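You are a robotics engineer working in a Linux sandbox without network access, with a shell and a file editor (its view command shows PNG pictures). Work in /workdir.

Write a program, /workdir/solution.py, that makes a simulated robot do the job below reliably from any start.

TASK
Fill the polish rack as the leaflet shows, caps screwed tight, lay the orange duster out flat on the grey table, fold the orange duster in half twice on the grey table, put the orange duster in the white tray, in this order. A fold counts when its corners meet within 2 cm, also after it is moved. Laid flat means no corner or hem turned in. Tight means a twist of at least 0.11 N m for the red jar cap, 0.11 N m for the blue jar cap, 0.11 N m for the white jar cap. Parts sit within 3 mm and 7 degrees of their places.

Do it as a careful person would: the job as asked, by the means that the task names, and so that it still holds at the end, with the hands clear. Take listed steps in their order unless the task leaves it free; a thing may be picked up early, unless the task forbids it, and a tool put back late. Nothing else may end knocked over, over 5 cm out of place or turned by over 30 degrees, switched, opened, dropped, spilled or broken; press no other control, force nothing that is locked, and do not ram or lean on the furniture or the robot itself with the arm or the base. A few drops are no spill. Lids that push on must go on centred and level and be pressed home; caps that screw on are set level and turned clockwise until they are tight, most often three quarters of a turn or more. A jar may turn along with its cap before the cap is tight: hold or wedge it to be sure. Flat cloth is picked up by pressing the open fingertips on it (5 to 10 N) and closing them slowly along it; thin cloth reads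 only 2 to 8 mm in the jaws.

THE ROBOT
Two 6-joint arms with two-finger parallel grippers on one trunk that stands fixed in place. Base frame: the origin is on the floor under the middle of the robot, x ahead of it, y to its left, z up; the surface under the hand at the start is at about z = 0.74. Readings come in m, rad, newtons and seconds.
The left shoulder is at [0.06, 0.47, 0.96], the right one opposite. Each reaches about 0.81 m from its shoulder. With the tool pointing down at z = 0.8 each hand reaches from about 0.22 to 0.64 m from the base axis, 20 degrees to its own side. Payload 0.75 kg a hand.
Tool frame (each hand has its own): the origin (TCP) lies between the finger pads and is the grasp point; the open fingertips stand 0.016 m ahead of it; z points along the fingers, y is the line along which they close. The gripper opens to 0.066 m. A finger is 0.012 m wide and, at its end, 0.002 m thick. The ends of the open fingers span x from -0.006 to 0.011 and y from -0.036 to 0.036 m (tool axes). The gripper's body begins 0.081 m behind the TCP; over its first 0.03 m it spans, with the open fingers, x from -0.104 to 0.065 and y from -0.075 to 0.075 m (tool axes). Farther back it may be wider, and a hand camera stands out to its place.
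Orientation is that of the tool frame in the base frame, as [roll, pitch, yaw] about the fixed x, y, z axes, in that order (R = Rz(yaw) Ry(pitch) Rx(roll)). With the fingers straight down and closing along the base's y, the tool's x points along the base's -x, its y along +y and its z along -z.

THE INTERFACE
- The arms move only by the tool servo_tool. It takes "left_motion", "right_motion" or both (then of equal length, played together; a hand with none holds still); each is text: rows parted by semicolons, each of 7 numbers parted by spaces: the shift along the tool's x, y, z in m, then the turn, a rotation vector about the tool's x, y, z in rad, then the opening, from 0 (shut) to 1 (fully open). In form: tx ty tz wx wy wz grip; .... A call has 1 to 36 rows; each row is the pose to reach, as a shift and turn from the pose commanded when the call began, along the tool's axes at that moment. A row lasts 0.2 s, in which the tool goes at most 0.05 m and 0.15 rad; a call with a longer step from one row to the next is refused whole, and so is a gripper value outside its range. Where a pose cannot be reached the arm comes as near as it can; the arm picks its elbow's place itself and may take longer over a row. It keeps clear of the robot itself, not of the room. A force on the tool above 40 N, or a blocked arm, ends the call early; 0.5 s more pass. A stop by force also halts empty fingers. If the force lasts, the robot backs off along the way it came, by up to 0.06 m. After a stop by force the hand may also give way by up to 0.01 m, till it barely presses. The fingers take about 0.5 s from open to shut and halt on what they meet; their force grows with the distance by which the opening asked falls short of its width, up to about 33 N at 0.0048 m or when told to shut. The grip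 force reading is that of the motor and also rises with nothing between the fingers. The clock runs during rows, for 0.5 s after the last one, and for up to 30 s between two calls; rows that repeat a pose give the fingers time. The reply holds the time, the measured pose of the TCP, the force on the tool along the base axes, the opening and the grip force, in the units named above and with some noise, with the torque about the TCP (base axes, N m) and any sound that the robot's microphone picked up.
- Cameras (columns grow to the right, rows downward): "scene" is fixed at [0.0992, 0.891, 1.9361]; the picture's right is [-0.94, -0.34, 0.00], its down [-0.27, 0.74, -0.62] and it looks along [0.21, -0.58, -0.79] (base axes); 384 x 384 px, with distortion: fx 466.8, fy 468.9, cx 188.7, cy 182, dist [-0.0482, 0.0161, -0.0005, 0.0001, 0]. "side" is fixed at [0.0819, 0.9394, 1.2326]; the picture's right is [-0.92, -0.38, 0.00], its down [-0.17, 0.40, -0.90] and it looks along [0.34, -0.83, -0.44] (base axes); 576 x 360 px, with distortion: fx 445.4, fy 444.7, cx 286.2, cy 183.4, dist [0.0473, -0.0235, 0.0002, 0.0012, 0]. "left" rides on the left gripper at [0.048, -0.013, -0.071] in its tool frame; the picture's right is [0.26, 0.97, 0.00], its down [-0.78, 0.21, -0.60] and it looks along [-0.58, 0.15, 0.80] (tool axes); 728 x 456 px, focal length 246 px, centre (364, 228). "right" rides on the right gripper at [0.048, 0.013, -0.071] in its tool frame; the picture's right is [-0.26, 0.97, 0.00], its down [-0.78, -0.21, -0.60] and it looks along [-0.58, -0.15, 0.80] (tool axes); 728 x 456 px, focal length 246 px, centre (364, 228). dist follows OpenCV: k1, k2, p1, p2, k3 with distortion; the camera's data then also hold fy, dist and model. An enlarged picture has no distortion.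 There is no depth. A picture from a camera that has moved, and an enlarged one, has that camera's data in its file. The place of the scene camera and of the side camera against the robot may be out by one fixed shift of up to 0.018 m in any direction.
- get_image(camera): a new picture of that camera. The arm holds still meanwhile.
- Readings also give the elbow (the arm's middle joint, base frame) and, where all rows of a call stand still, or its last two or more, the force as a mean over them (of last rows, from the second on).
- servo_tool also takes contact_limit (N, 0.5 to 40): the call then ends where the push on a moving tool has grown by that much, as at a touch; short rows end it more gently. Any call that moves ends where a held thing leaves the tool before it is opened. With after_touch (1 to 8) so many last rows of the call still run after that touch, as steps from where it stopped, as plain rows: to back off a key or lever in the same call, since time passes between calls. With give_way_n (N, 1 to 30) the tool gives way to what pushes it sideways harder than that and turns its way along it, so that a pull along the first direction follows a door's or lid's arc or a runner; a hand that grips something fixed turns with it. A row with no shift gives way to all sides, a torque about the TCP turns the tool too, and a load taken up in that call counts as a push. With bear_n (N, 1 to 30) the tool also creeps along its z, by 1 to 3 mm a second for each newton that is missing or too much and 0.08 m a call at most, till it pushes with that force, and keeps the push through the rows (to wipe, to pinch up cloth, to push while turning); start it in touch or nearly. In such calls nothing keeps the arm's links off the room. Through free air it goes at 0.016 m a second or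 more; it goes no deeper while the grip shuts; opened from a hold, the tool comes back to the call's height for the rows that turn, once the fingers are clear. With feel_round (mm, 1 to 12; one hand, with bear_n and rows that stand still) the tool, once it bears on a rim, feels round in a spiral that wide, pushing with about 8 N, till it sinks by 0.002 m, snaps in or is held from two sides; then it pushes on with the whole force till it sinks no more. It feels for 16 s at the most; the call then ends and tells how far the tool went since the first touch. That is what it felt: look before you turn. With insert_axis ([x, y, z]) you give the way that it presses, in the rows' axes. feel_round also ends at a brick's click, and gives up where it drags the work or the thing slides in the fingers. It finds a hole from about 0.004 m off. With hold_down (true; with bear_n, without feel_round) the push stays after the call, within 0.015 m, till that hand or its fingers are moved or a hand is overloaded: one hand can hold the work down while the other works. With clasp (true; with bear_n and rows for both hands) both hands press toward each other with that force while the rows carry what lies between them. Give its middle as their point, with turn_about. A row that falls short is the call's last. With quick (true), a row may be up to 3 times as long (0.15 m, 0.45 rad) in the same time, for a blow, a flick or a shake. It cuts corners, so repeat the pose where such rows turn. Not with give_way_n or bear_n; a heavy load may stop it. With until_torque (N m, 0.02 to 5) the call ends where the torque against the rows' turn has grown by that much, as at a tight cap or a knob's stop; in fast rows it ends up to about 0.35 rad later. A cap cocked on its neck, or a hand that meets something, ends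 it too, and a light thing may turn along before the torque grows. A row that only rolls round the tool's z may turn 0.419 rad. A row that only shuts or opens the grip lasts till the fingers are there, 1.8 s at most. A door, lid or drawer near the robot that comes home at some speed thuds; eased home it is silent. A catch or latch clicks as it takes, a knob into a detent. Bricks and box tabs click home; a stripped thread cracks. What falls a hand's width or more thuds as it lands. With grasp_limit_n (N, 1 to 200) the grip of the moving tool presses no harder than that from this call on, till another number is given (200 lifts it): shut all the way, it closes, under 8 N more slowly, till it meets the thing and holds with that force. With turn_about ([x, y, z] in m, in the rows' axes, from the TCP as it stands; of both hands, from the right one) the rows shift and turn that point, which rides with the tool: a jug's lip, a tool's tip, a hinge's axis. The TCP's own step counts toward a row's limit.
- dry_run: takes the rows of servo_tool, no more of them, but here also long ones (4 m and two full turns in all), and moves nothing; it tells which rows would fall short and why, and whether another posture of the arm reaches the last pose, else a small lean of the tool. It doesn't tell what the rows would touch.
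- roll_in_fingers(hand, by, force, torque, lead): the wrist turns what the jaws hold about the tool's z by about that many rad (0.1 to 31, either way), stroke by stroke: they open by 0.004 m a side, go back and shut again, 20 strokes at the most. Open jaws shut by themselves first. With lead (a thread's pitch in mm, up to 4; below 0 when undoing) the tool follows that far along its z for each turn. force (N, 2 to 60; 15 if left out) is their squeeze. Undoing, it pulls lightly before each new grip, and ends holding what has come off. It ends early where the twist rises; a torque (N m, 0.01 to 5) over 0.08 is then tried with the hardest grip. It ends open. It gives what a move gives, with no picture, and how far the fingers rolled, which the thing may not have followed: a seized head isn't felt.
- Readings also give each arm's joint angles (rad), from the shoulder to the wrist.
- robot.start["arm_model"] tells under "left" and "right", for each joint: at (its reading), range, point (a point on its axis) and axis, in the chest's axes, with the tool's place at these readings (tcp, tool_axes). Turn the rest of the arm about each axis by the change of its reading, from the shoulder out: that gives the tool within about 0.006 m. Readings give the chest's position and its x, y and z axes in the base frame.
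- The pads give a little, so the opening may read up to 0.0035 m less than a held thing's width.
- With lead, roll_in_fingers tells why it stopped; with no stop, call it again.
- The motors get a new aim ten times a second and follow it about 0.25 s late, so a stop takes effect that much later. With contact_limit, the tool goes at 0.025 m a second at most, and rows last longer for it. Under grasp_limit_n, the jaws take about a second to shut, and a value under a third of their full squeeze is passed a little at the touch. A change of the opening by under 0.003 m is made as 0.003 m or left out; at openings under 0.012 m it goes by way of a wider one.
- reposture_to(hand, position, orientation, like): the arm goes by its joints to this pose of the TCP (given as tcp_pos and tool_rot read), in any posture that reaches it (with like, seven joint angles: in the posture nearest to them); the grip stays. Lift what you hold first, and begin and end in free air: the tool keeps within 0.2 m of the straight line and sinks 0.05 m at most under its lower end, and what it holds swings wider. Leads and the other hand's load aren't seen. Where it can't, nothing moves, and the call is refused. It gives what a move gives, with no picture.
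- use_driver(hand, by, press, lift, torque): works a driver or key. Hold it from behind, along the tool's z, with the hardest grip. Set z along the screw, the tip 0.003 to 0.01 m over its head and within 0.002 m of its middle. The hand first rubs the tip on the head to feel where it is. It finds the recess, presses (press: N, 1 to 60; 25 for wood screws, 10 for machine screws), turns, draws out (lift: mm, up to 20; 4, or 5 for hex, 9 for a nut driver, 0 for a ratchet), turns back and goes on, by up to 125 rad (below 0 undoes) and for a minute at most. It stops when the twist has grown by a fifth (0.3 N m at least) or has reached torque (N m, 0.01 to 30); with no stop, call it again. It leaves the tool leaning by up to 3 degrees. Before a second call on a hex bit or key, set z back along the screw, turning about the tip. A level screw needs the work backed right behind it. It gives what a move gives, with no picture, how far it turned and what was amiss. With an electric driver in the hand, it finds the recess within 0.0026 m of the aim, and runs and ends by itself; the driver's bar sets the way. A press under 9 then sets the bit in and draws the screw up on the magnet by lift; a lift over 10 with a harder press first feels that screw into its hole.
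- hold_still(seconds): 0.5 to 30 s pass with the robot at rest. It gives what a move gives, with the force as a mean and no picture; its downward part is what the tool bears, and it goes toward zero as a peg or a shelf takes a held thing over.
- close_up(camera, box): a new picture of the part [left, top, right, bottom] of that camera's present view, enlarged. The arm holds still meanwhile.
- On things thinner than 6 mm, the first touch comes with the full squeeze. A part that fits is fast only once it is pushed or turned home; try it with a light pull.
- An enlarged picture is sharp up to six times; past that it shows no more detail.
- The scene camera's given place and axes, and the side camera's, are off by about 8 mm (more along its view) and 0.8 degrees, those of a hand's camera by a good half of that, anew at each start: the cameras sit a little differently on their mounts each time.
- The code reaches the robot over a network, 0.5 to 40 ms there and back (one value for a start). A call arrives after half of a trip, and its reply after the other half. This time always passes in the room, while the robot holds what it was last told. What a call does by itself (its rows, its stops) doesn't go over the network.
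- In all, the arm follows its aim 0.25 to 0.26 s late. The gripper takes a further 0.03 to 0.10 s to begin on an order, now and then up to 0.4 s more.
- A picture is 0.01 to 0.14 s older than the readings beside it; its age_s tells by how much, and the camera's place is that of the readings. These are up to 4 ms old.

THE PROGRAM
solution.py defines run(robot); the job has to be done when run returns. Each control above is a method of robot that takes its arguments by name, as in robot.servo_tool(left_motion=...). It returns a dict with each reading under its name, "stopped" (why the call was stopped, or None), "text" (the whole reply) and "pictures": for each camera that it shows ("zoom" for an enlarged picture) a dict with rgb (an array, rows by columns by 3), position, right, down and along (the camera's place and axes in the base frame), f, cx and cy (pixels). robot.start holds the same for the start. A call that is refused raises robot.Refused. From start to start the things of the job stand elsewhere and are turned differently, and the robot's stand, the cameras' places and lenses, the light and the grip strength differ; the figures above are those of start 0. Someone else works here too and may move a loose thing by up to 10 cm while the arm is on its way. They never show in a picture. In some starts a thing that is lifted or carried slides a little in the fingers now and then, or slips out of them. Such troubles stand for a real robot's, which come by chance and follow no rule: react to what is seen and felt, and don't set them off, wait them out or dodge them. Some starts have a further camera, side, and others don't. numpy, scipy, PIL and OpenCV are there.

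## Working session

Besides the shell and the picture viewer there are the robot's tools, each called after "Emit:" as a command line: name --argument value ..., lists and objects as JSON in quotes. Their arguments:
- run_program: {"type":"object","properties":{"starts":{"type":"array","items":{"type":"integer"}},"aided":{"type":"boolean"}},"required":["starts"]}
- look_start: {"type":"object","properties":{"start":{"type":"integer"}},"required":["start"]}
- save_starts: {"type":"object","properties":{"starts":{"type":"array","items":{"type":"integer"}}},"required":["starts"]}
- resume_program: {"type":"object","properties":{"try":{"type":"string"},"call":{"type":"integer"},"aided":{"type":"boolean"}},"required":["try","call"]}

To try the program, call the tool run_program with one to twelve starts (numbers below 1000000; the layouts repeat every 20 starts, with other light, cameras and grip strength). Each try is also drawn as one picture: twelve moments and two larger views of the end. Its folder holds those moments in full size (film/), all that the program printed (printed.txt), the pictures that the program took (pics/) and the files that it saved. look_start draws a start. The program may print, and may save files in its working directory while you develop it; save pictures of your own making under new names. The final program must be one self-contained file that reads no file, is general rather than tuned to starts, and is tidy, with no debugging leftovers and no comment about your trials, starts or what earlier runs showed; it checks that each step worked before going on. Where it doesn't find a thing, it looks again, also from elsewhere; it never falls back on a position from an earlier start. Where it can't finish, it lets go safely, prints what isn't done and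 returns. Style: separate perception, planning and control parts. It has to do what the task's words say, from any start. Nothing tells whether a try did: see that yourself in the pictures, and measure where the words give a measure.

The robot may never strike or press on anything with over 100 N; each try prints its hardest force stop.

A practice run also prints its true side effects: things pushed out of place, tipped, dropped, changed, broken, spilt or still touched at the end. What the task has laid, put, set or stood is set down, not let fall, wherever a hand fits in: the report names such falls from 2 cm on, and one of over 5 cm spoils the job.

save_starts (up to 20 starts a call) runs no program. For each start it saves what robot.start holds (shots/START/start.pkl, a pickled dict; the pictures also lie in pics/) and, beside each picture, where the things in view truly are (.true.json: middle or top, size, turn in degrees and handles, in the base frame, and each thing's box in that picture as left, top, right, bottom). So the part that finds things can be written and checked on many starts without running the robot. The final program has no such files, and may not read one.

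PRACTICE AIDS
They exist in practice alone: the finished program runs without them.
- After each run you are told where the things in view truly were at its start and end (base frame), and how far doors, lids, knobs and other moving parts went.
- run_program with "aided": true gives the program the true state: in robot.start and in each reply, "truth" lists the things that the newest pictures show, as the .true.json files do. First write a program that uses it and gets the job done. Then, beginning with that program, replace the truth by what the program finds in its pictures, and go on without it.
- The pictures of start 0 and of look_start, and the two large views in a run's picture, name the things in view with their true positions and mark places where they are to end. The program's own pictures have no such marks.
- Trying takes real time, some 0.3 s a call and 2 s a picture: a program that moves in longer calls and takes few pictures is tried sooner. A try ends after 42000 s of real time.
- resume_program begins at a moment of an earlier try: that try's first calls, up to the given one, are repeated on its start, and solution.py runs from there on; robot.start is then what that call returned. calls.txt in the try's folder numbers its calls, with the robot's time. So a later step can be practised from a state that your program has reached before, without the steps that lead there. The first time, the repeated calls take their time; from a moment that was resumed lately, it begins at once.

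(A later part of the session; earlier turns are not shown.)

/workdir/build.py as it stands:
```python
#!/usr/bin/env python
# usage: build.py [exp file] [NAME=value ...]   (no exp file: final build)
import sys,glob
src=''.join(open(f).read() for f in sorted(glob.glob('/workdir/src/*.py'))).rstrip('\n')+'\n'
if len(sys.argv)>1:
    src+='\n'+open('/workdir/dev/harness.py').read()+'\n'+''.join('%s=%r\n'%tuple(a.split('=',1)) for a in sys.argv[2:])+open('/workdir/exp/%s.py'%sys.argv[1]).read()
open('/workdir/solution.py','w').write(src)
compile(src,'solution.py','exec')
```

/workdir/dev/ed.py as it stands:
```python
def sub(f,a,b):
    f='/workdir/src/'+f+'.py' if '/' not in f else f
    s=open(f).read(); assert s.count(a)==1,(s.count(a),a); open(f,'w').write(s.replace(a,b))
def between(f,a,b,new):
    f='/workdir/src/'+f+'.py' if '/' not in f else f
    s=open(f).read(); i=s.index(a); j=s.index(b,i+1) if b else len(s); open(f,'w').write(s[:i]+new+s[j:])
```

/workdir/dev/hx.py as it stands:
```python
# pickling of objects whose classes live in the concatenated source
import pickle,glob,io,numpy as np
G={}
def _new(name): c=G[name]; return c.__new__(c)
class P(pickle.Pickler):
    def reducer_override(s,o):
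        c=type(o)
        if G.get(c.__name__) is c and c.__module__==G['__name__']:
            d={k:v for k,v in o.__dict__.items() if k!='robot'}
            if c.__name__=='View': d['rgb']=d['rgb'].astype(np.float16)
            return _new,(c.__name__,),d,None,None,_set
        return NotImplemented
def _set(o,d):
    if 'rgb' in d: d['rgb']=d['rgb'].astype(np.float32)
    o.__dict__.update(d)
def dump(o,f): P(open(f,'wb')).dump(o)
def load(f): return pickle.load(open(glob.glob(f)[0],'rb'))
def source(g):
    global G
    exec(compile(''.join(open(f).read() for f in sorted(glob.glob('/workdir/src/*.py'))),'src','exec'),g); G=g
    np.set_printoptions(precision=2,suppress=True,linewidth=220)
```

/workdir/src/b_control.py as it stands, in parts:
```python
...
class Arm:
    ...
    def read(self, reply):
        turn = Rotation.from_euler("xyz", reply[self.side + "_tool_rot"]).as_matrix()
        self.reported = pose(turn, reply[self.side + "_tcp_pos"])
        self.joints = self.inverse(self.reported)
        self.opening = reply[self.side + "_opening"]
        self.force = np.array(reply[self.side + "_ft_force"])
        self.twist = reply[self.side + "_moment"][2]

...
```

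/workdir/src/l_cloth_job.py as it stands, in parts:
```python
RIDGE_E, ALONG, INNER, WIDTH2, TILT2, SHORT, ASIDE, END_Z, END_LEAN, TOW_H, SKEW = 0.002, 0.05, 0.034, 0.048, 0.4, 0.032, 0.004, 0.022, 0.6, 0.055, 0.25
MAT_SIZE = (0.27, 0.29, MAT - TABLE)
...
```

```bash
cd /workdir && cat src/k_rack_job.py; cat dev/harness.py
```

```text
SAFE_HEIGHT = MAT + 0.085
FULL_FORCE = 200
# With this grip the pads slip on a cap once it is well past tight.
CAP_FORCE = 17
POCKET_DEPTH = RACK_TOP - RACK_FLOOR
STROKE_START, STROKE_END = 2.6, -2.1


class RackWork:
    """Fills the rack with the left hand."""

    def __init__(self, bench):
        self.bench, self.body, self.arm = bench, bench.body, bench.body.left
        self.parts = leaflet_parts()
        self.seated = []
        self.ground = bench.rack @ pose(position=[-0.11, 0.03, 0.02])
        self.grip = self.taken_from = None

    def seat(self, part, depth=CAP_SET):
        rise = JAR.size[2] - depth if part.form is CAP else 0
        return self.bench.rack @ pose(position=[POCKET_X, POCKETS[part.pocket], RACK_FLOOR + rise])

    def obstacles(self, but):
        boxes = [(self.bench.rack, RACK_SIZE)]
        for part in self.parts:
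            if part is not but and part.frame is not None:
                boxes += solid_boxes(part.form, self.seat(part, CAP_TIGHT) if part in self.seated else part.frame)
        return boxes

    def rise(self):
        """Lifts the hand clear of everything on the mat."""
        lift = SAFE_HEIGHT - apply(self.arm.tool, PAD)[2]
        if lift > 0.004:
            self.body.move({self.arm: nearest_reachable(self.arm, shifted(self.arm.tool, lift * Z))}, speed=0.12)

    def register_rack(self, view):
        """Takes the rack's pose from a view; tells whether the view showed it."""
        contents = [apply(inv(self.bench.rack) @ self.seat(part, CAP_TIGHT), part.form.points) for part in self.seated]
        rack = refit_rack(view, self.bench.rack, contents)
        if rack is not None:
            self.bench.rack = rack
            for points in contents:
                view.hide(apply(rack, points))
        return rack is not None

    def survey(self, wanted):
        """Finds the rack and the loose parts, looking farther and from other sides until the wanted part shows."""
        self.rise()
        for widen, sides in ((0, (0.0, 2.2, -2.2)), (0.08, (3.1, 1.5, -1.5)), (0.16, (0.7, -0.7, 2.6))):
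            ground = apply(self.ground, along_outline(rectangle(0, 0, 0.28 + widen, 0.36 + widen, 0), 0.06)[0])
            views = []
            for side in sides:
                self.body.move({self.arm: vantage(self.arm, ground, heading(side))}, grip=1, rest=2)
                views.append(self.body.look(self.arm, ground, 0.03))
            if not any([self.register_rack(view) for view in views[::-1]]):
                self.bench.search_rack(self.arm)
            taken = [apply(self.bench.rack, RACK_OUTLINE)]
            for part in self.parts:
                if part not in self.seated:
                    part.frame = find_part(views, part, ground.mean(axis=0), 0.28, taken)
                    taken += [] if part.frame is None else [apply(part.frame, part.form.points)]
            if wanted.frame is not None:
                return
        raise Setback(f"the {wanted.name} was not found")

    def hover_over(self, part):
        """Brings the open hand over the part and looks, until the part stands where the hand expects it."""
        for _ in range(5):
            grip = choose_grip(self.arm, part, self.seat(part), self.obstacles(part))
            taking = part.frame @ grip.tool
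            hover = shifted(taking, -taking[:3, 2] * (SAFE_HEIGHT - apply(taking, PAD)[2]))
            self.rise()
            self.body.move({self.arm: nearest_reachable(self.arm, hover)}, grip=1, rest=2)
            view = self.body.look(self.arm, apply(part.frame, part.form.points), 0.02)
            fit = best_pose([view], part.form, [part.frame], part.frame, tilt=0.01)
            if fit.matched < 0.6 or fit.visible < 0.4:
                self.survey(part)
                continue
            moved, part.frame = norm(fit.frame[:3, 3] - part.frame[:3, 3]), fit.frame
            if moved < 0.01:
                return grip
        raise Setback(f"the {part.name} could not be made out")

    def take(self, part, grip):
        """Grips the part and lifts it a little."""
        taking = part.frame @ grip.tool
        gap = max(part.form.size[2] - part.form.shoulder - 0.008, 0) + part.form.bite + 0.005
        target, way = apply(taking, PAD), taking[:3, 2]
        self.body.move({self.arm: shifted(taking, -(gap + 0.006) * way)}, speed=0.1, grip=grip.opening / FULL_OPENING)
        self.body.creep(self.arm, PAD, target, way, [gap])
        self.body.line_up(self.arm, PAD, target, way, within=0.0012)
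        if self.body.creep(self.arm, PAD, target, way, [0.55 * gap, 0.004, 0, 0]) > 0.004:
            raise Setback(f"the fingers met something on their way to the {part.name}")
        self.body.line_up(self.arm, PAD, target, way, within=0.0012)
        self.body.set_grip([self.arm], 0, grasp_limit_n=CAP_FORCE if part.form is CAP else FULL_FORCE)
        self.grip = Grip(inv(squared_in_jaws(inv(self.arm.tool) @ part.frame, grip)), grip.width, grip.opening)
        self.check_hold(part)
        self.taken_from = self.arm.tool
        self.body.move({self.arm: shifted(self.arm.tool, 0.014 * Z)}, speed=0.06, rest=1)
        self.see_in_hand(part)

    def check_hold(self, part):
        if not -0.005 < self.arm.opening - self.grip.width < 0.004:
            raise Setback(f"the {part.name} is not between the fingers")

    def see_in_hand(self, part):
        """Measures how the part sits in the fingers."""
        self.check_hold(part)
        expected = self.arm.tool @ inv(self.grip.tool)
        view = self.body.look(self.arm, apply(expected, part.form.points), 0.008)
        fit = fit_in_hand(view, part.form, expected)
        if fit.matched < 0.6:
            raise Setback(f"the {part.name} sits askew in the fingers")
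        self.grip.tool = inv(fit.frame) @ view.tool

    def cross_to(self, part, goal):
        """Carries the part over to a pose of the tool, as low as is safe."""
        outline = [along_outline(rectangle(0, 0, *part.form.size[:2], z), 0.008)[0] for z in (0, 0.015)]
        way = lowest_crossing(self.arm, goal, apply(inv(self.grip.tool), np.vstack(outline)), self.obstacles(part))
        if self.body.move({self.arm: way[0]}, speed=0.1) or self.body.follow({self.arm: way[1:]}, speed=0.1):
            raise Setback(f"the way with the {part.name} was cut short")

    def carry(self, part, depth):
        """Holds the part over its seat and looks at both, until neither has shifted; returns the seat's pose."""
        for _ in range(4):
            cost, seat = choose_turn(self.arm, part.form, self.seat(part), self.grip, self.arm.joints[5], self.obstacles(part))
            if cost == np.inf:
                raise Setback(f"the {part.name} cannot be set into its place as it is held")
            turn, goal = inv(self.seat(part)) @ seat, shifted(seat @ self.grip.tool, (depth + 0.014) * Z)
            self.cross_to(part, goal)
            self.body.move({self.arm: shifted(goal, -0.004 * Z)}, speed=0.08, rest=2)
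            self.see_in_hand(part)
            view = self.body.look(self.arm)
            view.hide(apply(view.tool @ inv(self.grip.tool), part.form.points))
            if not self.register_rack(view):
                raise Setback("the rack is not where it was")
            seat = self.seat(part) @ turn
            miss = inv(seat) @ self.arm.tool @ inv(self.grip.tool)
            if norm(miss[:2, 3]) < 0.008 and np.all(np.abs(rotvec(miss[:3, :3])) < [0.05, 0.05, 1 if part.form is CAP else 0.03]):
                return seat
        raise Setback(f"the {part.name} cannot be brought over its place")

    def lower(self, part, seat, depth):
        """Lowers the held part in, feeling for the way where it catches; tells whether it is then seen to sit."""
        foot, target = inv(self.grip.tool)[:3, 3], seat[:3, 3]
        twist = rotvec(seat[:3, :3] @ self.grip.tool[:3, :3] @ self.arm.tool[:3, :3].T)[2]
        if part.form is not CAP and abs(twist) > 0.008:
            self.body.roll(self.arm, -twist)
        self.body.creep(self.arm, foot, target, -Z, [depth + 0.006, depth + 0.003, depth + 0.003])
        self.body.line_up(self.arm, foot, target - 0.0005 * X, -Z)
        if self.body.stir_down(self.arm, foot, target + max(depth - 0.007, 0) * Z - 0.0005 * X) > 0.003:
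            self.body.feel_in(self.arm)
        if self.body.creep(self.arm, foot, target, -Z, [0.003, -0.001]) > 0.55 * depth:
            return False
        return fit_in_seat(self.body.look(self.arm, apply(seat, part.form.points), 0.012), part, seat) is not None

    def set_in(self, part):
        depth = CAP_SET if part.form is CAP else POCKET_DEPTH
        for _ in range(4):
            seat = self.carry(part, depth)
            if self.lower(part, seat, depth):
                self.taken_from = None
                return
            self.body.move({self.arm: shifted(seat @ self.grip.tool, (depth + 0.014) * Z)}, speed=0.05, rest=1)
            self.see_in_hand(part)
        raise Setback(f"the {part.name} does not go into its place")

    def grip_cap_anew(self, cap, turned):
        """Opens the fingers, rolls the wrist back and grips the cap squarely."""
        self.body.set_grip([self.arm], CAP.size[0] + 0.011)
        target = apply(self.seat(cap), (CAP.size[2] - CAP.bite + 0.001 - min(turned * THREAD_LEAD, CAP_TIGHT - CAP_SET)) * Z)
        tool = pose(downward(self.arm.bearing_to(target) + STROKE_START), target + FINGERTIP * Z)
        for _ in range(4):
            if norm(self.arm.tool[:3, 3] - tool[:3, 3]) > 0.003 or angle_between(self.arm.tool[:3, 2], -Z) > 0.035:
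                self.body.move({self.arm: shifted(tool, 0.005 * Z)}, turn_rate=0.72)
                self.body.creep(self.arm, FINGERTIP * Z, target, -Z, [0, 0])
            while self.arm.joints[5] < STROKE_START - 0.3:
                self.body.roll(self.arm, max(self.arm.joints[5] - STROKE_START, -1.7))
            self.body.line_up(self.arm, FINGERTIP * Z, target, -Z)
            if norm(apply(self.arm.tool, FINGERTIP * Z) - target) < 0.003:
                break
        self.body.set_grip([self.arm], 0, grasp_limit_n=CAP_FORCE + max(0.0, turned - 12))
        if abs(self.arm.opening - CAP.size[0]) > 0.004:
            raise Setback(f"the {cap.name} is not on its jar")

    def tighten(self):
        """Turns on in small steps; tells whether the cap then resists as a tight one does.

        The wrist's readings include its friction, so the marks lie well above the twist that is asked for.
        """
        readings = []
        for _ in range(8):
            self.body.roll(self.arm, 0.1)
            readings.append(self.arm.twist)
            if len(readings) > 1 and (readings[-1] > 0.29 or sum(readings[-3:]) > 0.65):
                return True
        return np.mean(readings[-4:]) > 0.17

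    def screw_tight(self, cap, held_true):
        """Turns the cap stroke by stroke until it is tight."""
        turned = 0.0
        while turned < 20:
            if not held_true or self.arm.joints[5] < STROKE_END + 0.3:
                self.grip_cap_anew(cap, turned)
            held_true, start = True, self.arm.joints[5]
            stopped = self.body.roll(self.arm, min(start - STROKE_END, 1.7), THREAD_LEAD, 0.14 if turned < 7 else 0.08, until_torque=0.12)
            if abs(self.arm.opening - CAP.size[0]) > 0.004:
                raise Setback(f"the fingers slipped off the {cap.name}")
            if (stopped or self.arm.twist > 0.14) and self.tighten():
                return
            turned += start - self.arm.joints[5]
        raise Setback(f"the {cap.name} does not get tight")

    def let_go(self, part):
        """Opens the fingers and lifts the hand away; a part that is not in its place is first put back."""
        if self.taken_from is not None and self.arm.opening > 0.012:
            self.cross_to(part, shifted(self.taken_from, 0.018 * Z))
            points = apply(inv(self.grip.tool), part.form.points)
            lowest = points[np.argmin(points @ self.taken_from[2, :3])]
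            ground = at_height(apply(self.taken_from, lowest), apply(part.frame, part.form.points)[:, 2].min())
            self.body.creep(self.arm, lowest, ground, -Z, [0.006, 0.001])
        self.taken_from = None
        self.body.set_grip([self.arm], self.arm.opening + 0.008)
        if apply(self.arm.tool, PAD)[2] < SAFE_HEIGHT - 0.02:
            self.body.move({self.arm: shifted(self.arm.tool, -0.028 * self.arm.tool[:3, 2])}, speed=0.08)
        self.rise()

    def height_over_seat(self, part):
        """Looks at the part's place; returns how high over its seat the part stands there, or None if it does not."""
        self.body.set_grip([self.arm], FULL_OPENING)
        for side in (None, 3.1, 0.0):
            if side is not None:
                self.body.move({self.arm: vantage(self.arm, apply(self.bench.rack, RACK_OUTLINE), heading(side))}, rest=2)
            if self.register_rack(self.body.look(self.arm)):
                seat = self.seat(part, CAP_TIGHT)
                frame = fit_in_seat(self.body.look(self.arm, apply(seat, part.form.points), 0.015), part, seat)
                if frame is not None:
                    part.frame = frame
                    return (inv(seat) @ frame)[2, 3]
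        part.frame = None
        return None

    def put_in(self, part):
        on_jar = False
        for _ in range(6):
            tight = part.form is not CAP
            try:
                if not on_jar:
                    if part.frame is None:
                        self.survey(part)
                    self.take(part, self.hover_over(part))
                    self.set_in(part)
                if part.form is CAP:
                    held = inv(self.grip.tool)
                    self.screw_tight(part, not on_jar and angle_between(held[:3, 2], -Z) < 0.06 and norm(held[:2, 3]) < 0.002)
                    tight = True
            except Setback as setback:
                print(f"Trying again, as {setback}.")
            self.let_go(part)
            height = self.height_over_seat(part)
            if tight and height is not None and height < 0.002:
                self.seated.append(part)
                return
            on_jar = part.form is CAP and height is not None
        raise Setback(f"the {part.name} would not go into its place")

    def fill(self):
        self.body.move({self.arm: nearest_reachable(self.arm, pose(downward(), apply(self.bench.rack, [-0.02, 0, 0.12])))})
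        self.body.warm_up(self.arm)
        for part in self.parts:
            self.put_in(part)
import sys,time,os; sys.path.insert(0,'/workdir/dev')
import hx; hx.G=globals()
np.set_printoptions(precision=1,suppress=True,linewidth=220)
class D: n=0; clock=0; truth={}; t0=time.time(); f=open('out.txt','w'); reply=None; verbose=False; nv=0
def say(*a): print('[%d %.0fs/%.0f]'%(D.n,D.clock,time.time()-D.t0),*a,file=D.f,flush=True)
def mm(x): return np.round(np.asarray(x)*1000,1)
def dg(x): return np.round(np.degrees(x),1)
def diff(A,B): return '%s %s'%(mm(A[:3,3]-B[:3,3]),dg(rotvec(A[:3,:3]@B[:3,:3].T)))
_call=Body.call
def call(s,control,**kw):
    D.n+=1; r=_call(s,control,**kw); D.clock=r.get('clock',D.clock)
    if 'left_tcp_pos' in r: D.reply=r
    for t in r.get('truth') or []: D.truth[t['name']]=t
    short=[k for k in r if 'short' in k]
    if r.get('stopped') or short or D.verbose: say('  call',control,{k:v for k,v in kw.items() if 'motion' not in k},r.get('stopped'),[(k,r[k]) for k in short])
    return r
Body.call=call
_play=Body.play
def play(s,routes,*a,**k):
    before={arm:(arm.joints.copy(),arm.lag.copy(),D.n) for arm in routes}; r=_play(s,routes,*a,**k)
    with open('moves.txt','a') as f:
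        for arm,route in routes.items():
            if not r and not k.get('pressing') and D.n==before[arm][2]+1: print(int(arm.sense),*np.round(np.r_[before[arm][0],before[arm][1],route[-1],arm.joints,arm.lag,k.get('rest',0),len(route)],5),file=f)
    return r
Body.play=play
_look=Body.look
os.makedirs('v',exist_ok=True)
def look(s,*a,**k):
    v=_look(s,*a,**k); v.n=D.n; hx.dump(v,'v/%04d.pkl'%D.n); return v
Body.look=look
def snap(body,cam='scene',at=None,rad=.25):
    """dev picture from a fixed camera"""
    p=D.cams.get(cam) or D.cams['scene']; cam=cam if cam in D.cams else 'scene'
    if at is None: r=body.call('get_image',camera=cam); im=r['pictures'][cam]['rgb']
    else:
        d=np.array(at)-p['position']; z=d@p['along']; c=np.array([p['f']*(d@p['right'])/z+p['cx'],p['f']*(d@p['down'])/z+p['cy']]); q=p['f']*rad/z; H,W=p['rgb'].shape[:2]
        try: r=body.call('close_up',camera=cam,box=[int(x) for x in (max(0,c[0]-q),max(0,c[1]-q*H/W),min(W,c[0]+q),min(H,c[1]+q*H/W))]); im=r['pictures']['zoom']['rgb']
        except Setback: return
    cv2.imwrite('v/%04d.png'%D.n,im[...,::-1])
def checkpoint(name,obj):
    hx.dump((obj,D.n,D.truth,D.cams),'ck_%s.pkl'%name); say('checkpoint',name,'at call',D.n)
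def begin(robot):
    D.cams={k:v for k,v in robot.start['pictures'].items() if k in('scene','side')}
    for t in robot.start.get('truth') or []: D.truth[t['name']]=t
def restore(robot,run,name):
    obj,D.n,D.truth,D.cams=hx.load('/workdir/runs/%s*/ck_%s.pkl'%(run,name)); obj.body.robot=robot
    for a in obj.body.arms: a.friction=getattr(a,'friction',FRICTION); a.reversals=getattr(a,'reversals',np.zeros(6))
    return obj
def watch(name,show,owner=None):
    f=getattr(owner,name) if owner else globals()[name]
    def g(*a,**k):
        try: r=f(*a,**k)
        except Setback as e: say(name,'Setback',e); raise
        say(name,show(r,*a,**k)); return r
    if owner: setattr(owner,name,g)
    else: globals()[name]=g
def cloth_truth():
    d=D.truth.get('orange duster',{}); return (mm(d.get('own_corners',0)).astype(int).tolist(),'top',d.get('top_z'),'open',d.get('lies_open'))
def chart_png(views,sp=None,lo=(.22,-.3),hi=(.75,.35),z=TABLE+.004,marks=()):
    ch=Chart(lo,hi,z,.001); im=np.zeros(ch.points.shape,np.float32)
    for v in views[::-1]: s=v.sees(ch.points); im[s]=(v.colours(ch.points)/v.white()*170)[s]
    im=np.clip(im,0,255).astype(np.uint8)
    if sp is not None: cv2.polylines(im,[ch.cells(sp.outline).astype(np.int32)],True,(0,255,0))
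    for c in D.truth.get('orange duster',{}).get('own_corners',[]): cv2.circle(im,tuple(int(x) for x in ch.cells(c)),3,(0,0,255),-1)
    for c in marks: cv2.circle(im,tuple(int(x) for x in ch.cells(c)),4,(255,0,255),-1)
    cv2.imwrite('v/%04dc.png'%D.n,im.transpose(1,0,2)[::-1,::-1,::-1])
def run(robot):
    import traceback
    try: main(robot)
    except BaseException as e: say('EXC',repr(e)[:300],[(f.name,f.lineno) for f in traceback.extract_tb(e.__traceback__) if f.name not in('g','run','call','play')][-5:])
def part_truth(name):
    return [t for k,t in D.truth.items() if k.split()[0]==name.split()[0] and ('jar' in k or 'block' in k)][0]
def seat_error(p):
    t=part_truth(p.name); r=D.truth['beech polish rack']; c=apply(inv(rack_pose(*r['centre'][:2],np.radians(r['yaw']+90))),t['centre'])
    return mm(c-[POCKET_X,POCKETS[p.pocket],RACK_FLOOR+p.form.size[2]/2]),t['yaw']-r['yaw'],t['tilt'],{k:v for k,v in t.items() if k not in('name','box','centre','size','yaw','tilt','foot_top_z')},r['centre'][:2],r['yaw']
```

```bash
cd /workdir && cat exp/rk.py exp/r1.py exp/ck.py exp/g1.py exp/e1.py exp/d1.py exp/d11.py; cat l.sh; cat dev/dry.py; nproc; ls runs | tail -8
```

```text
def fl(F): return '%s y%.0f t%.1f'%(mm(F[:3,3]),dg(bearing(F[:3,0])),dg(angle_between(F[:3,2],Z)))
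watch('choose_grip',lambda r,a,p,*k:(p.name,fl(p.frame),'w',r.width,r.opening,dg(rotvec(r.tool[:3,:3]@np.diag([-1,1,-1]))),'roll',float(dg(a.solve(p.frame@r.tool)[5]))))
watch('fit_in_hand',lambda r,v,f,e:(round(r.visible,2),round(r.matched,2),diff(inv(v.tool)@r.frame,inv(v.tool)@e)))
watch('creep',lambda r,b,a,p,t,w,g:(mm(g[-1]),mm(apply(a.tool,p)-t),a.force),Body)
watch('line_up',lambda r,b,a,p,t,w,**k:(mm(apply(a.tool,p)-t),float(dg(angle_between(a.tool[:3,2],w))),mm(a.friction)),Body)
watch('stir_down',lambda r,b,a,p,t:(mm(apply(a.tool,p)-t),a.force,'jaws',a.tool[:3,1]),Body)
_fs=fit_shape
def fit_shape(v,s,f,spans,*a):
    r=_fs(v,s,f,spans,*a); D.fs=getattr(D,'fs',[])[-4:]+[(round(float(r.visible),2),round(float(r.matched),2))]
    return r
_rr=refit_rack
def refit_rack(v,o,c):
    D.fs=[]; r=_rr(v,o,c); say('rack',D.fs,r is not None and diff(r,o)); return r
def cap_truth(p):
    t=D.truth[p.name.replace('cap','jar cap')]; j=D.truth[p.pocket+' compound jar']; r=D.truth['beech polish rack']
    return mm(np.subtract(t['centre'],j['centre'])),'yaw',t['yaw'],'tilt',t['tilt'],'jar',j['centre'],j['yaw'],j['tilt'],'rack',r['centre'][:2],r['yaw']
watch('feel_in',lambda r,b,a:(a.force,D.reply.get('the left tool went since the first touch')),Body)
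_roll=Body.roll
def roll(b,a,x,*k,**o):
    r=_roll(b,a,x,*k,**o); D.tw=getattr(D,'tw',[])+[(round(float(x),2),a.twist)+(('STOP',) if r else ())]; return r
Body.roll=roll
def twl(*a): t,D.tw=getattr(D,'tw',[]),[]; return [x for x in t if x[0]>0]
watch('screw_tight',twl,RackWork)
watch('height_over_seat',lambda r,w,p:(p.name,r and float(mm(r))),RackWork)
watch('fit_in_seat',lambda r,v,p,s:(D.fs[-3:],r is not None and diff(r,s)))
watch('best_pose',lambda r,v,f,g,*a,**k:(round(r.visible,2),round(r.matched,2),diff(r.frame,g[0])) if len(v)==1 else '')
_say=say
def say(*a):
    if a[-1]!='' if isinstance(a[-1],str) else True: _say(*a)
watch('survey',lambda r,w,p:[(q.name,q.frame is not None and fl(q.frame)) for q in w.parts if q not in w.seated],RackWork)
watch('put_in',lambda r,w,p:('SEAT',p.name,(cap_truth(p) if p.form is CAP else seat_error(p)) if D.truth else None),RackWork)
_print=print
def print(*a,**k): _print(*a,**k) if k else say('PRINT',*a)
def start_no():
    import re; return int(re.search(r'start(\d+)',os.getcwd()).group(1))
exec(open('/workdir/exp/rk.py').read())
def main(robot):
    begin(robot); b=Bench(Body(robot)); b.prepare_left(); checkpoint('left',b); w=RackWork(b); w.fill(); checkpoint('rack',w)
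    b.prepare_right(); checkpoint('ready',b)
def start_no():
    import re; return int(re.search(r'start(\d+)',os.getcwd()).group(1))
_print=print
def print(*a,**k): _print(*a,**k) if k else say('PRINT',*a)
def I(x): return np.round(np.asarray(x)*1000).astype(int).tolist()
def fl(F): return '%s y%.0f'%(mm(F[:2,3]),dg(bearing(F[:3,0])))
def describe(T): return 'y%.0f l%.0f>%.0f'%(dg(yaw_of(T)),dg(norm(lean_of(T))),dg(bearing(T[:3,2])))
def C4(): return np.array(D.truth['orange duster']['own_corners'])
def spans(sp):
    a,b,c,d=sp.corners(); return I(norm([a-c,b-d,a-b,c-d,a-d,b-c]))
def ordered(C): c=C.mean(0); return C[[np.argmax((C-c)@d) for d in ([1,1,0],[1,-1,0],[-1,1,0],[-1,-1,0])]]
_Spread=Spread.__init__
def _init(s,views,*a,**k): _Spread(s,views,*a,**k); D.views=views
Spread.__init__=_init
def _sv(sp,w,*a,**k):
    hx.dump((D.views,C4(),w),'v/%04ds.spr'%D.n); chart_png(D.views,sp,(w.front[0]-.07,w.front[1]-.22),(w.front[0]+.37,w.front[1]+.22)); c=sp.corners()
    return 'v%d a%.2f'%(len(D.views),sp.area/SIDE**2),spans(sp)[:4],'at',I((c[2]+c[3])/2-w.front)[:2],'z',I(ordered(C4())[:,2]-.743),D.truth['orange duster'].get('lies_open')
watch('survey',lambda *a,**k:_sv(*a,**k),DusterWork)
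def _pl(r,a,sp,b): return r and ([(I(tip_of(T)[:2]),describe(T)) for T in r[0].values()],I(r[1:]))
watch('plan_hem_pinch',_pl)
_ch=DusterWork.check_hold
def _check(w,arms,*a): say('hold',[(x.side[0],I(tip_of(x.tool)[2]),float(mm(x.opening)),round(x.force[2])) for x in arms]); _ch(w,arms,*a)
DusterWork.check_hold=_check
def pairs1():
    C=C4(); out=[]
    for k in np.argsort(-C[:,1])[[0,3]]:
        o=np.argsort(norm((C-C[k])[:,:2]))[1]; lo,hi=sorted((k,o),key=lambda i:C[i,2]); out.append(I(C[hi]-C[lo]))
    return out
watch('fold_once',lambda r,w,*a,**k:('FOLD1 top-bottom L,R',pairs1()),DusterWork)
def ready(robot):
    begin(robot); b=Bench(Body(robot)); b.prepare_left(); b.prepare_right(); checkpoint('ready',b); return b
exec(open('/workdir/exp/ck.py').read())
DusterWork.check_hold=_ch
def _sv(*a,**k): return ""
def offs(tag,hand=1):
    C=C4()[D.order]; d=C-C[0]; t=D.truth['orange duster']; r=unit((C.mean(0)-t['centre'])*[1,1,0]); out=rot(-hand*np.pi/4*Z)@r; side=rot(hand*np.pi/4*Z)@r
    say('OFFS',tag,'out',I(d@out)[1:],'side',I(d@side)[1:],'z',I(C[:,2]-.743),'MAX',I(norm(C[:,None]-C).max()),I(norm((C[:,None]-C)[...,:2]).max()),'top',t['top_z'])
def edge_point(sp,q,inward):
    t=np.cross(Z,inward); P=sp.outline; P=P[(np.abs((P-q)@t)<.006)&(norm((P-q)[:,:2])<.035)]; return P.mean(0)
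def refresh(w,at,rad=.15): snap(w.body,'side',at,rad)
def take(w,sp,where='diag',tilt=.28,width=.056,inner=.048,along=.035,depth=.004):
    arm=w.right; FL,FR,NL,NR=sp.corners(); away=unit(FR+FL-NR-NL); left=np.cross(Z,away)
    if where=='diag': inward=unit(left-away); q=FR
    elif where=='right': inward=left; q=edge_point(sp,FR-along*away,inward)
    else: inward=-away; q=edge_point(sp,FR+along*left,inward)
    G=cheapest({arm:pinch_stances(arm,at_height(q+inner*inward,TABLE+.01),inward,0,width,w.boxes(),wrap(-bearing(inward)),(tilt,))})[0]; w.hover(G); say(describe(G[arm]))
    w.pinch(G,width,depth,.03); yaw=yaw_of(arm.tool); p=at_height(tip_of(arm.tool),TABLE); o=arm.opening
    refresh(w,p+.03*inward+.02*Z,.13); C=C4()[D.order]-tip_of(arm.tool); say('pinched in',I(C@inward),'z',I(C[:,2]))
    w.glide({arm:[(p+d*inward+z*Z,yaw,l*inward) for d,z,l in((.005,.04,tilt),(.03,.1,tilt),(.07,.17,.2),(.09,.23,.2))]},speed=.1); w.check_hold([arm])
    refresh(w,p+.08*inward+.15*Z,.19); C=C4()[D.order]-tip_of(arm.tool); say('open',mm([o,arm.opening]),'lifted in',I(C@inward),'z',I(C[:,2]))
    return inward,yaw
def to_tray(w,inward,yaw,where,lean=.7,endz=.026):
    arm=w.right; T=w.bench.tray; c=at_height(T[:3,3],TABLE); b=wrap(bearing(T[:3,0]),np.pi/2)
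    if where=='diag': b=wrap(b+np.pi/4-.4,np.pi/2)+.4; back,L=.085,.18
    else: back,L=.055,.125
    u=heading(b); yaw+=wrap(b-bearing(inward)); end=c-back*u+(where!='diag')*(where=='right' or -1)*.025*np.cross(u,Z)
    w.glide({arm:[(within_reach(arm,end+.75*L*u+(L+.05)*Z),yaw,.3*u)]},speed=.15,rest=2)
    w.glide({arm:[(within_reach(arm,end+d*L*u+(endz+z*L)*Z),yaw,l*lean*u) for d,z,l in((.8,.9,.45),(.7,.7,.6),(.5,.5,.75),(.25,.25,.9),(0,0,1))]},speed=.1)
    refresh(w,c,.17); say('end',describe(arm.tool),mm(arm.opening))
    w.open_on_table({arm:-u}); v=w.bench.view_of(arm,apply(T,TRAY.box())); offs('tray'); chart_png([v],None,c[:2]-.15,c[:2]+.15,TABLE+.015); refresh(w,c,.15)
def raw(w,tag,u,at=None,rad=.17):
    refresh(w,tip_of(w.right.tool)-.05*Z+.05*u if at is None else at,rad); C=C4()[D.order]; d=(C-C[0])[1:]; t=np.cross(Z,u)
    say(tag,'u',I(d@u),'t',I(d@t),'z',I(d[:,2]),'from tip',I([(C[0]-tip_of(w.right.tool))@a for a in (u,t,Z)]))
def grab(w,sp,where,tilt=.6,width=.06,inset=.014,depth=.002,along=0,arm=None,thick=.03):
    """where: vertex / s1 (fold-1 spine) / s2 (fold-2 spine)"""
    arm=arm or w.right; C=C4()[D.order].mean(0); cs=sp.corners(); v=cs[np.argmax(norm((cs-C)[:,:2]))]; c=cs.mean(0); r=unit((c-v)*[1,1,0])
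    if where=='vertex': inward=r; P=sp.outline; q=P[np.argmin(P@r)]; q=v+((q-v)@r)*r
    else: inward=rot((1 if where=='s1' else -1)*np.pi/4*Z)@r; t=unit(r-(r@inward)*inward); q=edge_point(sp,v+(.065+along)*t,inward)
    G=cheapest({arm:pinch_stances(arm,at_height(q+(inset+width/2)*inward,TABLE+.02),inward,0,width,w.boxes(),wrap(-bearing(inward)),(tilt,tilt-.1,tilt-.2))})[0]; w.hover(G); say(describe(G[arm]))
    w.pinch(G,width,depth,thick); yaw=yaw_of(arm.tool); p=at_height(tip_of(arm.tool),TABLE); o=arm.opening
    raw(w,'pinched',inward,p+.04*inward+.02*Z,.14); L=.18 if where=='vertex' else .13
    w.glide({arm:[(p+d*L*inward+z*Z,yaw,l*inward) for d,z,l in((0,.045,tilt),(.2,.55*L+.02,tilt),(.45,L+.02,tilt),(.55,L+.06,tilt))]},speed=.1,rest=2); w.check_hold([arm])
    raw(w,'lifted',inward); say('open',mm([o,arm.opening]))
    return inward,yaw
def place(w,inward,yaw,where,lean=.6,endz=.026,at=None,b=None,arm=None):
    arm=arm or w.right; T=w.bench.tray; c=at_height(T[:3,3] if at is None else at,TABLE); diag=where=='vertex'
    if b is None:
        b=wrap(bearing(T[:3,0]),np.pi/2)
        if diag: b=wrap(b+np.pi/4+.3,np.pi/2)-.3
    back,L=(.085,.18) if diag else (.06,.125)
    u=heading(b); yaw+=wrap(b-bearing(inward)); end=c-back*u; endz-=.004*(at is not None)
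    w.glide({arm:[(within_reach(arm,end+1.05*L*u+(L+.05)*Z),yaw,lean*u)]},speed=.15,rest=2)
    raw(w,'arrived',u)
    for part in (((1.05,.9),(.85,.68),(.55,.45)),((.27,.22),(0,0))):
        w.glide({arm:[(within_reach(arm,end+d*L*u+(endz+z*L)*Z),yaw,lean*u) for d,z in part]},speed=.1); raw(w,'laying',u,c+.03*Z)
    say('end',describe(arm.tool),mm(arm.opening))
    w.open_on_table({arm:-u}); sp=w.survey(along_outline(rectangle(*c[:2],.2,.2,TABLE),.04)[0],TABLE+.012) if at is not None else None
    if sp is None: v=w.bench.view_of(arm,apply(T,TRAY.box())); chart_png([v],None,c[:2]-.15,c[:2]+.15,TABLE+.015)
    offs('laid'); raw(w,'laid',u,c,.15); return sp
DRY=False
def shove(w,sp,to,turn=0,arm=None,press=.004):
    arm=arm or w.right; c=at_height(sp.corners().mean(0),TABLE+.016); to=at_height(to,TABLE+.016); yaw=arm.bearing_to((c+to)/2)-turn/2
    G=cheapest({arm:stances(arm,c,yaw,UPRIGHT,w.boxes(),1)})[0]; w.hover(G,.04,.05); w.body.move({arm:shifted(G[arm],.008*Z)},speed=.08,rest=1); w.body.move({arm:shifted(G[arm],-press*Z)},speed=.03,rest=1,pressing=True)
    say('press z',I(tip_of(arm.tool)[2]-TABLE),arm.force)
    w.glide({arm:[(c+s*(to-c)-press*Z,yaw+s*turn,UPRIGHT) for s in(.25,.5,.75,1)]},speed=.08,pressing=True); say('press z',I(tip_of(arm.tool)[2]-TABLE),arm.force); w.withdraw({arm:UPRIGHT})
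    if DRY:
        R=pose(rot(turn*Z),to-rot(turn*Z)@c); sp.outline=apply(R,sp.outline); t=D.truth['orange duster']; t['own_corners']=apply(R,t['own_corners']); return sp
    sp=w.survey(along_outline(rectangle(*to[:2],.2,.2,TABLE),.04)[0],TABLE+.012); offs('shoved'); return sp
def tow(w,sp,where,tilt=.8,width=.05,inset=.014,depth=.002,H=.055,along=0,lane=-.02,stop=.055,endz=.028):
    arm=w.right; C=C4()[D.order].mean(0); cs=sp.corners(); v=cs[np.argmax(norm((cs-C)[:,:2]))]; c=cs.mean(0); r=unit((c-v)*[1,1,0])
    inward=rot((1 if where=='s1' else -1)*np.pi/4*Z)@r; t=unit(r-(r@inward)*inward); q=edge_point(sp,v+(.065+along)*t,inward)
    G=cheapest({arm:pinch_stances(arm,at_height(q+(inset+width/2)*inward,TABLE+.02),inward,0,width,w.boxes(),0,(tilt,tilt-.1,tilt-.2))})[0]; w.hover(G); say(describe(G[arm]))
    w.pinch(G,width,depth,.03); yaw=yaw_of(arm.tool); p=at_height(tip_of(arm.tool),TABLE); raw(w,'pinched',inward,p+.04*inward+.02*Z,.14)
    T=w.bench.tray; b=wrap(bearing(T[:3,0]),np.pi/2); u=heading(b+np.pi/2); c=at_height(T[:3,3],TABLE); end=c+lane*heading(b)-stop*u; wall=end+(stop+.107)*u
    def wp(p,z,s): d=heading(bearing(inward)+s*wrap(bearing(u)-bearing(inward))); return (p+z*Z,yaw+s*wrap(bearing(u)-bearing(inward)),tilt*d)
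    for part in ([wp(p,.035,0),wp((p+wall)/2+.01*heading(b),H,.5),wp(wall,H,1),wp(wall-.05*u,H,1)],[wp(wall-.11*u,H-.01,1)],[wp(end+.02*u,endz+.008,1),wp(end,endz,1)]):
        w.glide({arm:part},speed=.08); raw(w,'tow',u,c+.03*Z+.06*u,.2); say('y',describe(arm.tool),mm(arm.opening))
    w.open_on_table({arm:-u}); v=w.bench.view_of(arm,apply(T,TRAY.box())); chart_png([v],None,c[:2]-.15,c[:2]+.15,TABLE+.015); offs('laid'); refresh(w,c,.15)
# folds + tow from a flat checkpoint
exec(open('/workdir/exp/g1.py').read())
for kv in globals().get('P','').split(','):
    if kv: globals()[kv.split('=')[0]]=float(kv.split('=')[1])
def label():
    C=C4(); o=np.argsort(-C[:,1]); L=sorted(o[:2],key=lambda i:C[i,2]); R=sorted(o[2:],key=lambda i:C[i,2]); return [L[0],L[1],R[1],R[0]]
_offs=offs
def offs(tag): _offs(tag,-1)
def shape(sp): return 'spans',spans(sp),'a%.3f'%(sp.area/SIDE**2)
_oot=DusterWork.open_on_table
def _o(w,aw):
    say('end',[(describe(a.tool),I(tip_of(a.tool)[2]-TABLE),float(mm(a.opening))) for a in aw])
    if len(aw)==1 and getattr(D,'pics',1): refresh(w,tip_of(w.right.tool),.17)
    _oot(w,aw)
DusterWork.open_on_table=_o
watch('slide',lambda r,w,p,f,g:(p.name,fl(f),'>',fl(g),'=',fl(r)),DusterWork)
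watch('pinch',lambda r,w,G,*a:[(describe(T),float(mm(a.opening))) for a,T in G.items()],DusterWork)
def _ss(sp,w,place,z=TABLE):
    c=sp.centre; chart_png(D.views,sp,c[:2]-.13,c[:2]+.13,z+.012); offs('stack'); return shape(sp),'miss',I((c-place)[:2]),'trail',dg(bearing(w.trail))
watch('survey_stack',_ss,DusterWork)
watch('far_left_corner',lambda r,w,e:(I(r[0]-e)[:2],dg(bearing(r[1]))),DusterWork)
def adopt(w):
    if not hasattr(w,'edge'):
        w.edge=w.mat[0,3]-.21; w.homes=w.dish_home,w.bench.tray; w.front[1]=min(w.mat[1,3]-.145,.23)-.2
def f1(w):
    c=w.fold_once(w.sp); w.sp=w.survey(along_outline(rectangle(*c[:2],.18,.3,TABLE),.05)[0],TABLE+.008); say(*shape(w.sp)); w.order=label(); checkpoint('f1',w)
def f2(w):
    D.order=w.order; w.sp=w.survey_stack(w.fold_twice(w.sp)); refresh(w,w.sp.centre); checkpoint('f2',w)
def f3(w):
    D.order=w.order; w.sp=w.put_away(w.sp); say('tray',fl(w.bench.tray),'inside',I(.1035-np.abs(apply(inv(w.bench.tray),w.sp.outline)[:,:2]).max())); refresh(w,w.sp.centre); checkpoint('f3',w)
def pairs(tag):
    C=C4()[D.order]; say(tag,'L',I(C[1]-C[0]),'R',I(C[2]-C[3]))
def nip(w,sp,arm,along,inner,width,tilt,close=0.,depth=.004,top=.008):
    FL,FR,NL,NR=sp.corners(); inward=unit(FR+NR-FL-NL); q=sp.edge(FL+along*np.cross(inward,Z),inward)
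    G=cheapest({arm:pinch_stances(arm,at_height(q+inner*inward,TABLE),inward,0,width,w.boxes(),0,(tilt,tilt-.1))})[0]; w.hover(G)
    w.pinch(G,width,depth,.03); refresh(w,q+.02*Z,.1); w.open_on_table({arm:-inward}); w.body.move({arm:parking(arm)}); refresh(w,q+.02*Z,.1)
def pat(w,sp,arm,inset=.02):
    C=C4()[D.order].mean(0); cs=sp.corners(); q=cs[np.argmin(norm((cs-C)[:,:2]))]; r=unit((cs.mean(0)-q)*[1,1,0]); p=at_height(q+inset*r,TABLE+.005)
    G=cheapest({arm:stances(arm,p,arm.bearing_to(p)+wrap(bearing(r)+np.pi/2-arm.bearing_to(p),np.pi),UPRIGHT,w.boxes(),1)})[0]; w.hover(G,.05,.014)
    w.body.move(G,speed=.04,rest=3,pressing=True); say('pat z',I(tip_of(arm.tool)[2]-TABLE),arm.force); w.withdraw({arm:UPRIGHT}); refresh(w,p,.1)
def low_view(w,arm,target,side,elev=.45,dist=.15):
    """pose whose camera sees the target from the side at a low elevation"""
    rng=np.random.default_rng(0); best=(9,None); sees=sight_test(arm); eye=arm.true_mount(arm.errors)[:3,3]
    want=target+dist*(np.cos(elev)*unit(side)+np.sin(elev)*Z); P=target+np.array([[a,b,0] for a in(-.02,.02) for b in(-.07,.07)])
    for yaw,l,t,dx,dy,dz in rng.uniform([-np.pi,0,-np.pi,-.04,-.04,-.01],[np.pi,.9,np.pi,.04,.04,.06],(6000,6)):
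        R=downward(yaw,l,t); T=pose(R,want+[dx,dy,dz]-R@eye); c=norm(np.array([dx,dy,2*dz]))
        if c<best[0] and apply(T,HAND_SKIN)[:,2].min()>TABLE+.035 and sees(T,P).all() and usable(arm,T,w.boxes()): best=(c,T)
    return best[1],P
def profile(w,arm,target,side=X,**k):
    T,P=low_view(w,arm,target,side,**k)
    if T is None: say('no view'); return
    w.hover({arm:T},.05); w.body.move({arm:T},rest=1); v=w.body.look(arm,P,.015); im=v.rgb[...,::-1].astype(np.uint8)
    a,b=v.project(np.array([target,target+.02*Z])); ang=np.degrees(np.arctan2(b[0]-a[0],a[1]-b[1])); H,W=im.shape[:2]
    M=cv2.getRotationMatrix2D((float(a[0]),float(a[1])),ang,1.0); M[:,2]+=[400-a[0],170-a[1]]; cv2.imwrite('v/%04d.png'%D.n,cv2.warpAffine(im,M,(800,300)))
    w.body.move({arm:shifted(T,.05*Z)})
def to_mine(w,P):
    T=D.truth; A=np.array([T['beech polish rack']['centre'][:2],T['blue dish']['centre'][:2]]); B=np.array([w.bench.rack[:2,3],w.bench.dish[:2,3]])
    a,b=A[:,0]+1j*A[:,1],B[:,0]+1j*B[:,1]; k=(b[1]-b[0])/(a[1]-a[0]); P=np.array(P,float); q=b[0]+k*(P[...,0]+1j*P[...,1]-a[0]); return np.stack([q.real,q.imag,P[...,2]],-1)
exec(open('/workdir/exp/e1.py').read())
def main(robot):
    w=restore(robot,'047_start%d'%start_no(),'flat'); adopt(w); f1(w); f2(w); f3(w); w.put_back()
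exec(open('/workdir/exp/e1.py').read())
_p=DusterWork.pinch
def _pp(w,G,*a):
    _p(w,G,*a)
    if len(G)==1: t=tip_of(w.right.tool); refresh(w,t+.01*Z,.09); C=C4()[D.order]; say('B',I(C[3]-t),'T',I(C[2]-t),'a',I(C[1]-C[0]))
DusterWork.pinch=_pp
def look2(w):
    FL,FR,NL,NR=w.sp.corners(); profile(w,w.right,at_height((FL+FR)/2,TABLE+.008),X-Y)
def main(robot):
    w=restore(robot,'047_start%d'%start_no(),'flat'); adopt(w); f1(w); f2(w); look2(w)
#!/bin/bash
# l.sh RUN [from-pattern]: compact log, optionally from the first line matching a pattern
for f in /workdir/runs/$1*/out.txt; do echo "== $(basename $(dirname $f))"; sed -E 's/array//g; s/np\.float64//g; s/ [0-9]+s\/[0-9]+\]//; s/[(),\x27]//g; s/ +/ /g; s/\[ /[/g; s/^\[//' $f | awk -v p="$2" 'p==""||$0~p{on=1} on'; done
"""offline kinematic dry run of the dev build: python dev/dry.py START"""
import sys,os,types
st=sys.argv[1] if len(sys.argv)>1 else '431'
d='/tmp/dry_start'+st; os.makedirs(d,exist_ok=True); os.chdir(d)
G={'__name__':'sol'}; exec(compile(open('/workdir/solution.py').read(),'solution.py','exec'),G); globals().update({k:v for k,v in G.items() if k[:2]!='__'})
def play(s,routes,grip=None,**k):
    for a,r in routes.items():
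        a.joints=r[-1]; a.reported=a.forward(r[-1])
        if grip is not None: a.grip=grip; a.opening=max(.005,grip*FULL_OPENING)
def servo(s,rows,**k):
    for a,t in rows.items(): a.grip=t[-1][6]; a.opening=max(.005,a.grip*FULL_OPENING); a.reported=a.reported@nudge(np.array(t[-1])); a.joints=a.inverse(a.reported)
    return {'stopped':None}
Body.play=play; Body.servo=servo
class Stop(BaseException): pass
def look(*a,**k): raise Stop('look')
Body.look=look
G['snap']=G['chart_png']=lambda *a,**k:None
def fake(w,points=None,z=TABLE):
    c=np.mean(points,0); e=np.ptp(points,axis=0); sp=Spread.__new__(Spread); d=(.14,.14) if abs(e[0]-e[1])<.02 else (.137,.27)
    sp.outline=G['evenly_spaced'](np.vstack([along_outline(rectangle(*c[:2],*d,z),.002)[0]])); sp.centre=at_height(c,z); sp.area=d[0]*d[1]; sp.unseen=np.zeros((0,3)); D.views=[]; return sp
DusterWork.survey=fake
def flc(w,e): w.body.move({w.left:vantage(w.left,e+rectangle(-0.06,-0.02,0.2,0.14,0),Y)}); sys.stdout.write('gap %.3f\n'%hand_gap(w.left.tool,w.right.tool)); return e,Y
DusterWork.far_left_corner=flc
_slide=DusterWork.slide
def slide(w,p,f,g): D.goal=g; r=_slide(w,p,f,g); D.goal=None; return r
DusterWork.slide=slide; D.goal=None
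Bench.locate=lambda b,p,place: D.goal if D.goal is not None else getattr(b,p.name)
Bench.view_of=lambda *a,**k:None
G['say']=lambda *a:a and str(a[0]).startswith(('EXC','y','end','dry','pinch','slide')) and sys.stdout.write(' '.join(map(str,a))+'\n')
G['DRY']=True
G['run'](types.SimpleNamespace(start={},Refused=KeyError)); print('dry run done')
2
079_start431
080_start431
081_start431
082_start431
083_start431
084_start431
085_start431
086_start431
```

```bash
cd /workdir && python - <<'E'
exec(open('dev/ed.py').read())
sub('src/l_cloth_job.py','0.048, 0.4, 0.032, 0.004,','0.048, 0.4, 0.023, 0.002,')
E
head -1 src/l_cloth_job.py; ./build.py d1; ls runs | grep 047
```

```text
RIDGE_E, ALONG, INNER, WIDTH2, TILT2, SHORT, ASIDE, END_Z, END_LEAN, TOW_H, SKEW = 0.002, 0.05, 0.034, 0.048, 0.4, 0.023, 0.002, 0.022, 0.6, 0.055, 0.25
047_start430
047_start431
047_start432
047_start433
047_start434
047_start435
```

Emit:
resume_program --try "047_start432" --call 161 --aided true

```text
start 432: the program ran to its end; ended at 615 s after 106 calls; force stops 0; side effects: none; picture: runs/087_start432/film.png
truly, at the start (base frame, m): coarse compound jar middle [0.435, 0.298, 0.773], turned -90.0 degrees; fine compound jar middle [0.435, 0.236, 0.773], turned -90.0 degrees; finish compound jar middle [0.308, 0.334, 0.77], turned 165.0 degrees; rough sanding block middle [0.4, 0.143, 0.774], turned -90.0 degrees; smooth sanding block middle [0.317, 0.408, 0.768], turned -57.0 degrees; red jar cap middle [0.365, 0.236, 0.753], turned 90.0 degrees; blue jar cap middle [0.379, 0.411, 0.751], turned -79.0 degrees; white jar cap middle [0.365, 0.298, 0.753], turned 90.0 degrees; orange duster middle [0.384, -0.404, 0.764], its own corners [[0.398, -0.385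, 0.747], [0.457, -0.465, 0.75], [0.434, -0.369, 0.789], [0.293, -0.292, 0.782]], 31% lying open; grey table top [0.598, -0.055, 0.74], turned -90.0 degrees; linen tray top [0.657, -0.419, 0.744], turned -97.0 degrees; hard rubber board middle [0.46, 0.255, 0.743], turned -90.0 degrees; beech polish rack middle [0.53, 0.255, 0.759], turned -90.0 degrees
truly, at the end (base frame, m): coarse compound jar middle [0.435, 0.298, 0.773], turned -90.0 degrees; fine compound jar middle [0.435, 0.236, 0.773], turned -90.0 degrees; finish compound jar middle [0.308, 0.334, 0.77], turned 165.0 degrees; rough sanding block middle [0.4, 0.143, 0.774], turned -90.0 degrees; smooth sanding block middle [0.317, 0.408, 0.768], turned -57.0 degrees; red jar cap middle [0.365, 0.236, 0.753], turned 90.0 degrees; blue jar cap middle [0.379, 0.411, 0.751], turned -79.0 degrees; white jar cap middle [0.365, 0.298, 0.753], turned 90.0 degrees; orange duster middle [0.649, -0.417, 0.756], its own corners [[0.579, -0.323, 0.748], [0.629, -0.341, 0.752], [0.595, -0.345, 0.753], [0.753, -0.345, 0.749]], 35% lying open; grey table top [0.598, -0.055, 0.74], turned -90.0 degrees; linen tray top [0.659, -0.42, 0.744], turned -97.0 degrees; blue dish middle [0.411, -0.412, 0.755], turned -91.0 degrees; white tray middle [0.659, -0.42, 0.752], turned -97.0 degrees
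```

Emit:
resume_program --try "047_start435" --call 126 --aided true

```text
start 435: the program ran to its end; ended at 288 s after 7 calls; force stops 0; side effects: duster is still touched; picture: runs/088_start435/film.png
truly, at the start (base frame, m): coarse compound jar middle [0.435, 0.298, 0.773], turned -90.0 degrees; fine compound jar middle [0.435, 0.236, 0.773], turned -90.0 degrees; finish compound jar middle [0.362, 0.421, 0.77], turned -20.0 degrees; rough sanding block middle [0.4, 0.143, 0.774], turned -90.0 degrees; smooth sanding block middle [0.4, 0.189, 0.774], turned -90.0 degrees; red jar cap middle [0.365, 0.236, 0.753], turned 90.0 degrees; blue jar cap middle [0.317, 0.35, 0.751], turned -76.0 degrees; white jar cap middle [0.365, 0.298, 0.753], turned 90.0 degrees; orange duster middle [0.369, -0.401, 0.764], its own corners [[0.383, -0.384, 0.747], [0.437, -0.467, 0.75], [0.42, -0.37, 0.789], [0.285, -0.284, 0.782]], 31% lying open; grey table top [0.598, -0.055, 0.74], turned -90.0 degrees; linen tray top [0.653, -0.422, 0.744], turned -98.0 degrees; hard rubber board middle [0.46, 0.255, 0.743], turned -90.0 degrees; beech polish rack middle [0.53, 0.255, 0.759], turned -90.0 degrees; blue dish middle [0.396, -0.41, 0.755], turned -94.0 degrees
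truly, at the end (base frame, m): coarse compound jar middle [0.435, 0.298, 0.773], turned -90.0 degrees; fine compound jar middle [0.435, 0.236, 0.773], turned -90.0 degrees; finish compound jar middle [0.362, 0.421, 0.77], turned -20.0 degrees; rough sanding block middle [0.4, 0.143, 0.774], turned -90.0 degrees; smooth sanding block middle [0.4, 0.189, 0.774], turned -90.0 degrees; red jar cap middle [0.365, 0.236, 0.753], turned 90.0 degrees; blue jar cap middle [0.317, 0.35, 0.751], turned -76.0 degrees; white jar cap middle [0.365, 0.298, 0.753], turned 90.0 degrees; orange duster middle [0.42, -0.111, 0.749], its own corners [[0.29, 0.023, 0.744], [0.56, 0.016, 0.743], [0.517, -0.255, 0.752], [0.308, -0.246, 0.743]], 91% lying open; grey table top [0.598, -0.055, 0.74], turned -90.0 degrees; linen tray top [0.653, -0.422, 0.744], turned -98.0 degrees; blue dish middle [0.396, -0.41, 0.755], turned -94.0 degrees; hard rubber board middle [0.46, 0.255, 0.743], turned -90.0 degrees; beech polish rack middle [0.53, 0.255, 0.759], turned -90.0 degrees; white tray middle [0.653, -0.422, 0.752], turned -98.0 degrees; polish leaflet middle [0.825, -0.055, 0.873], turned -90.0 degrees
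```

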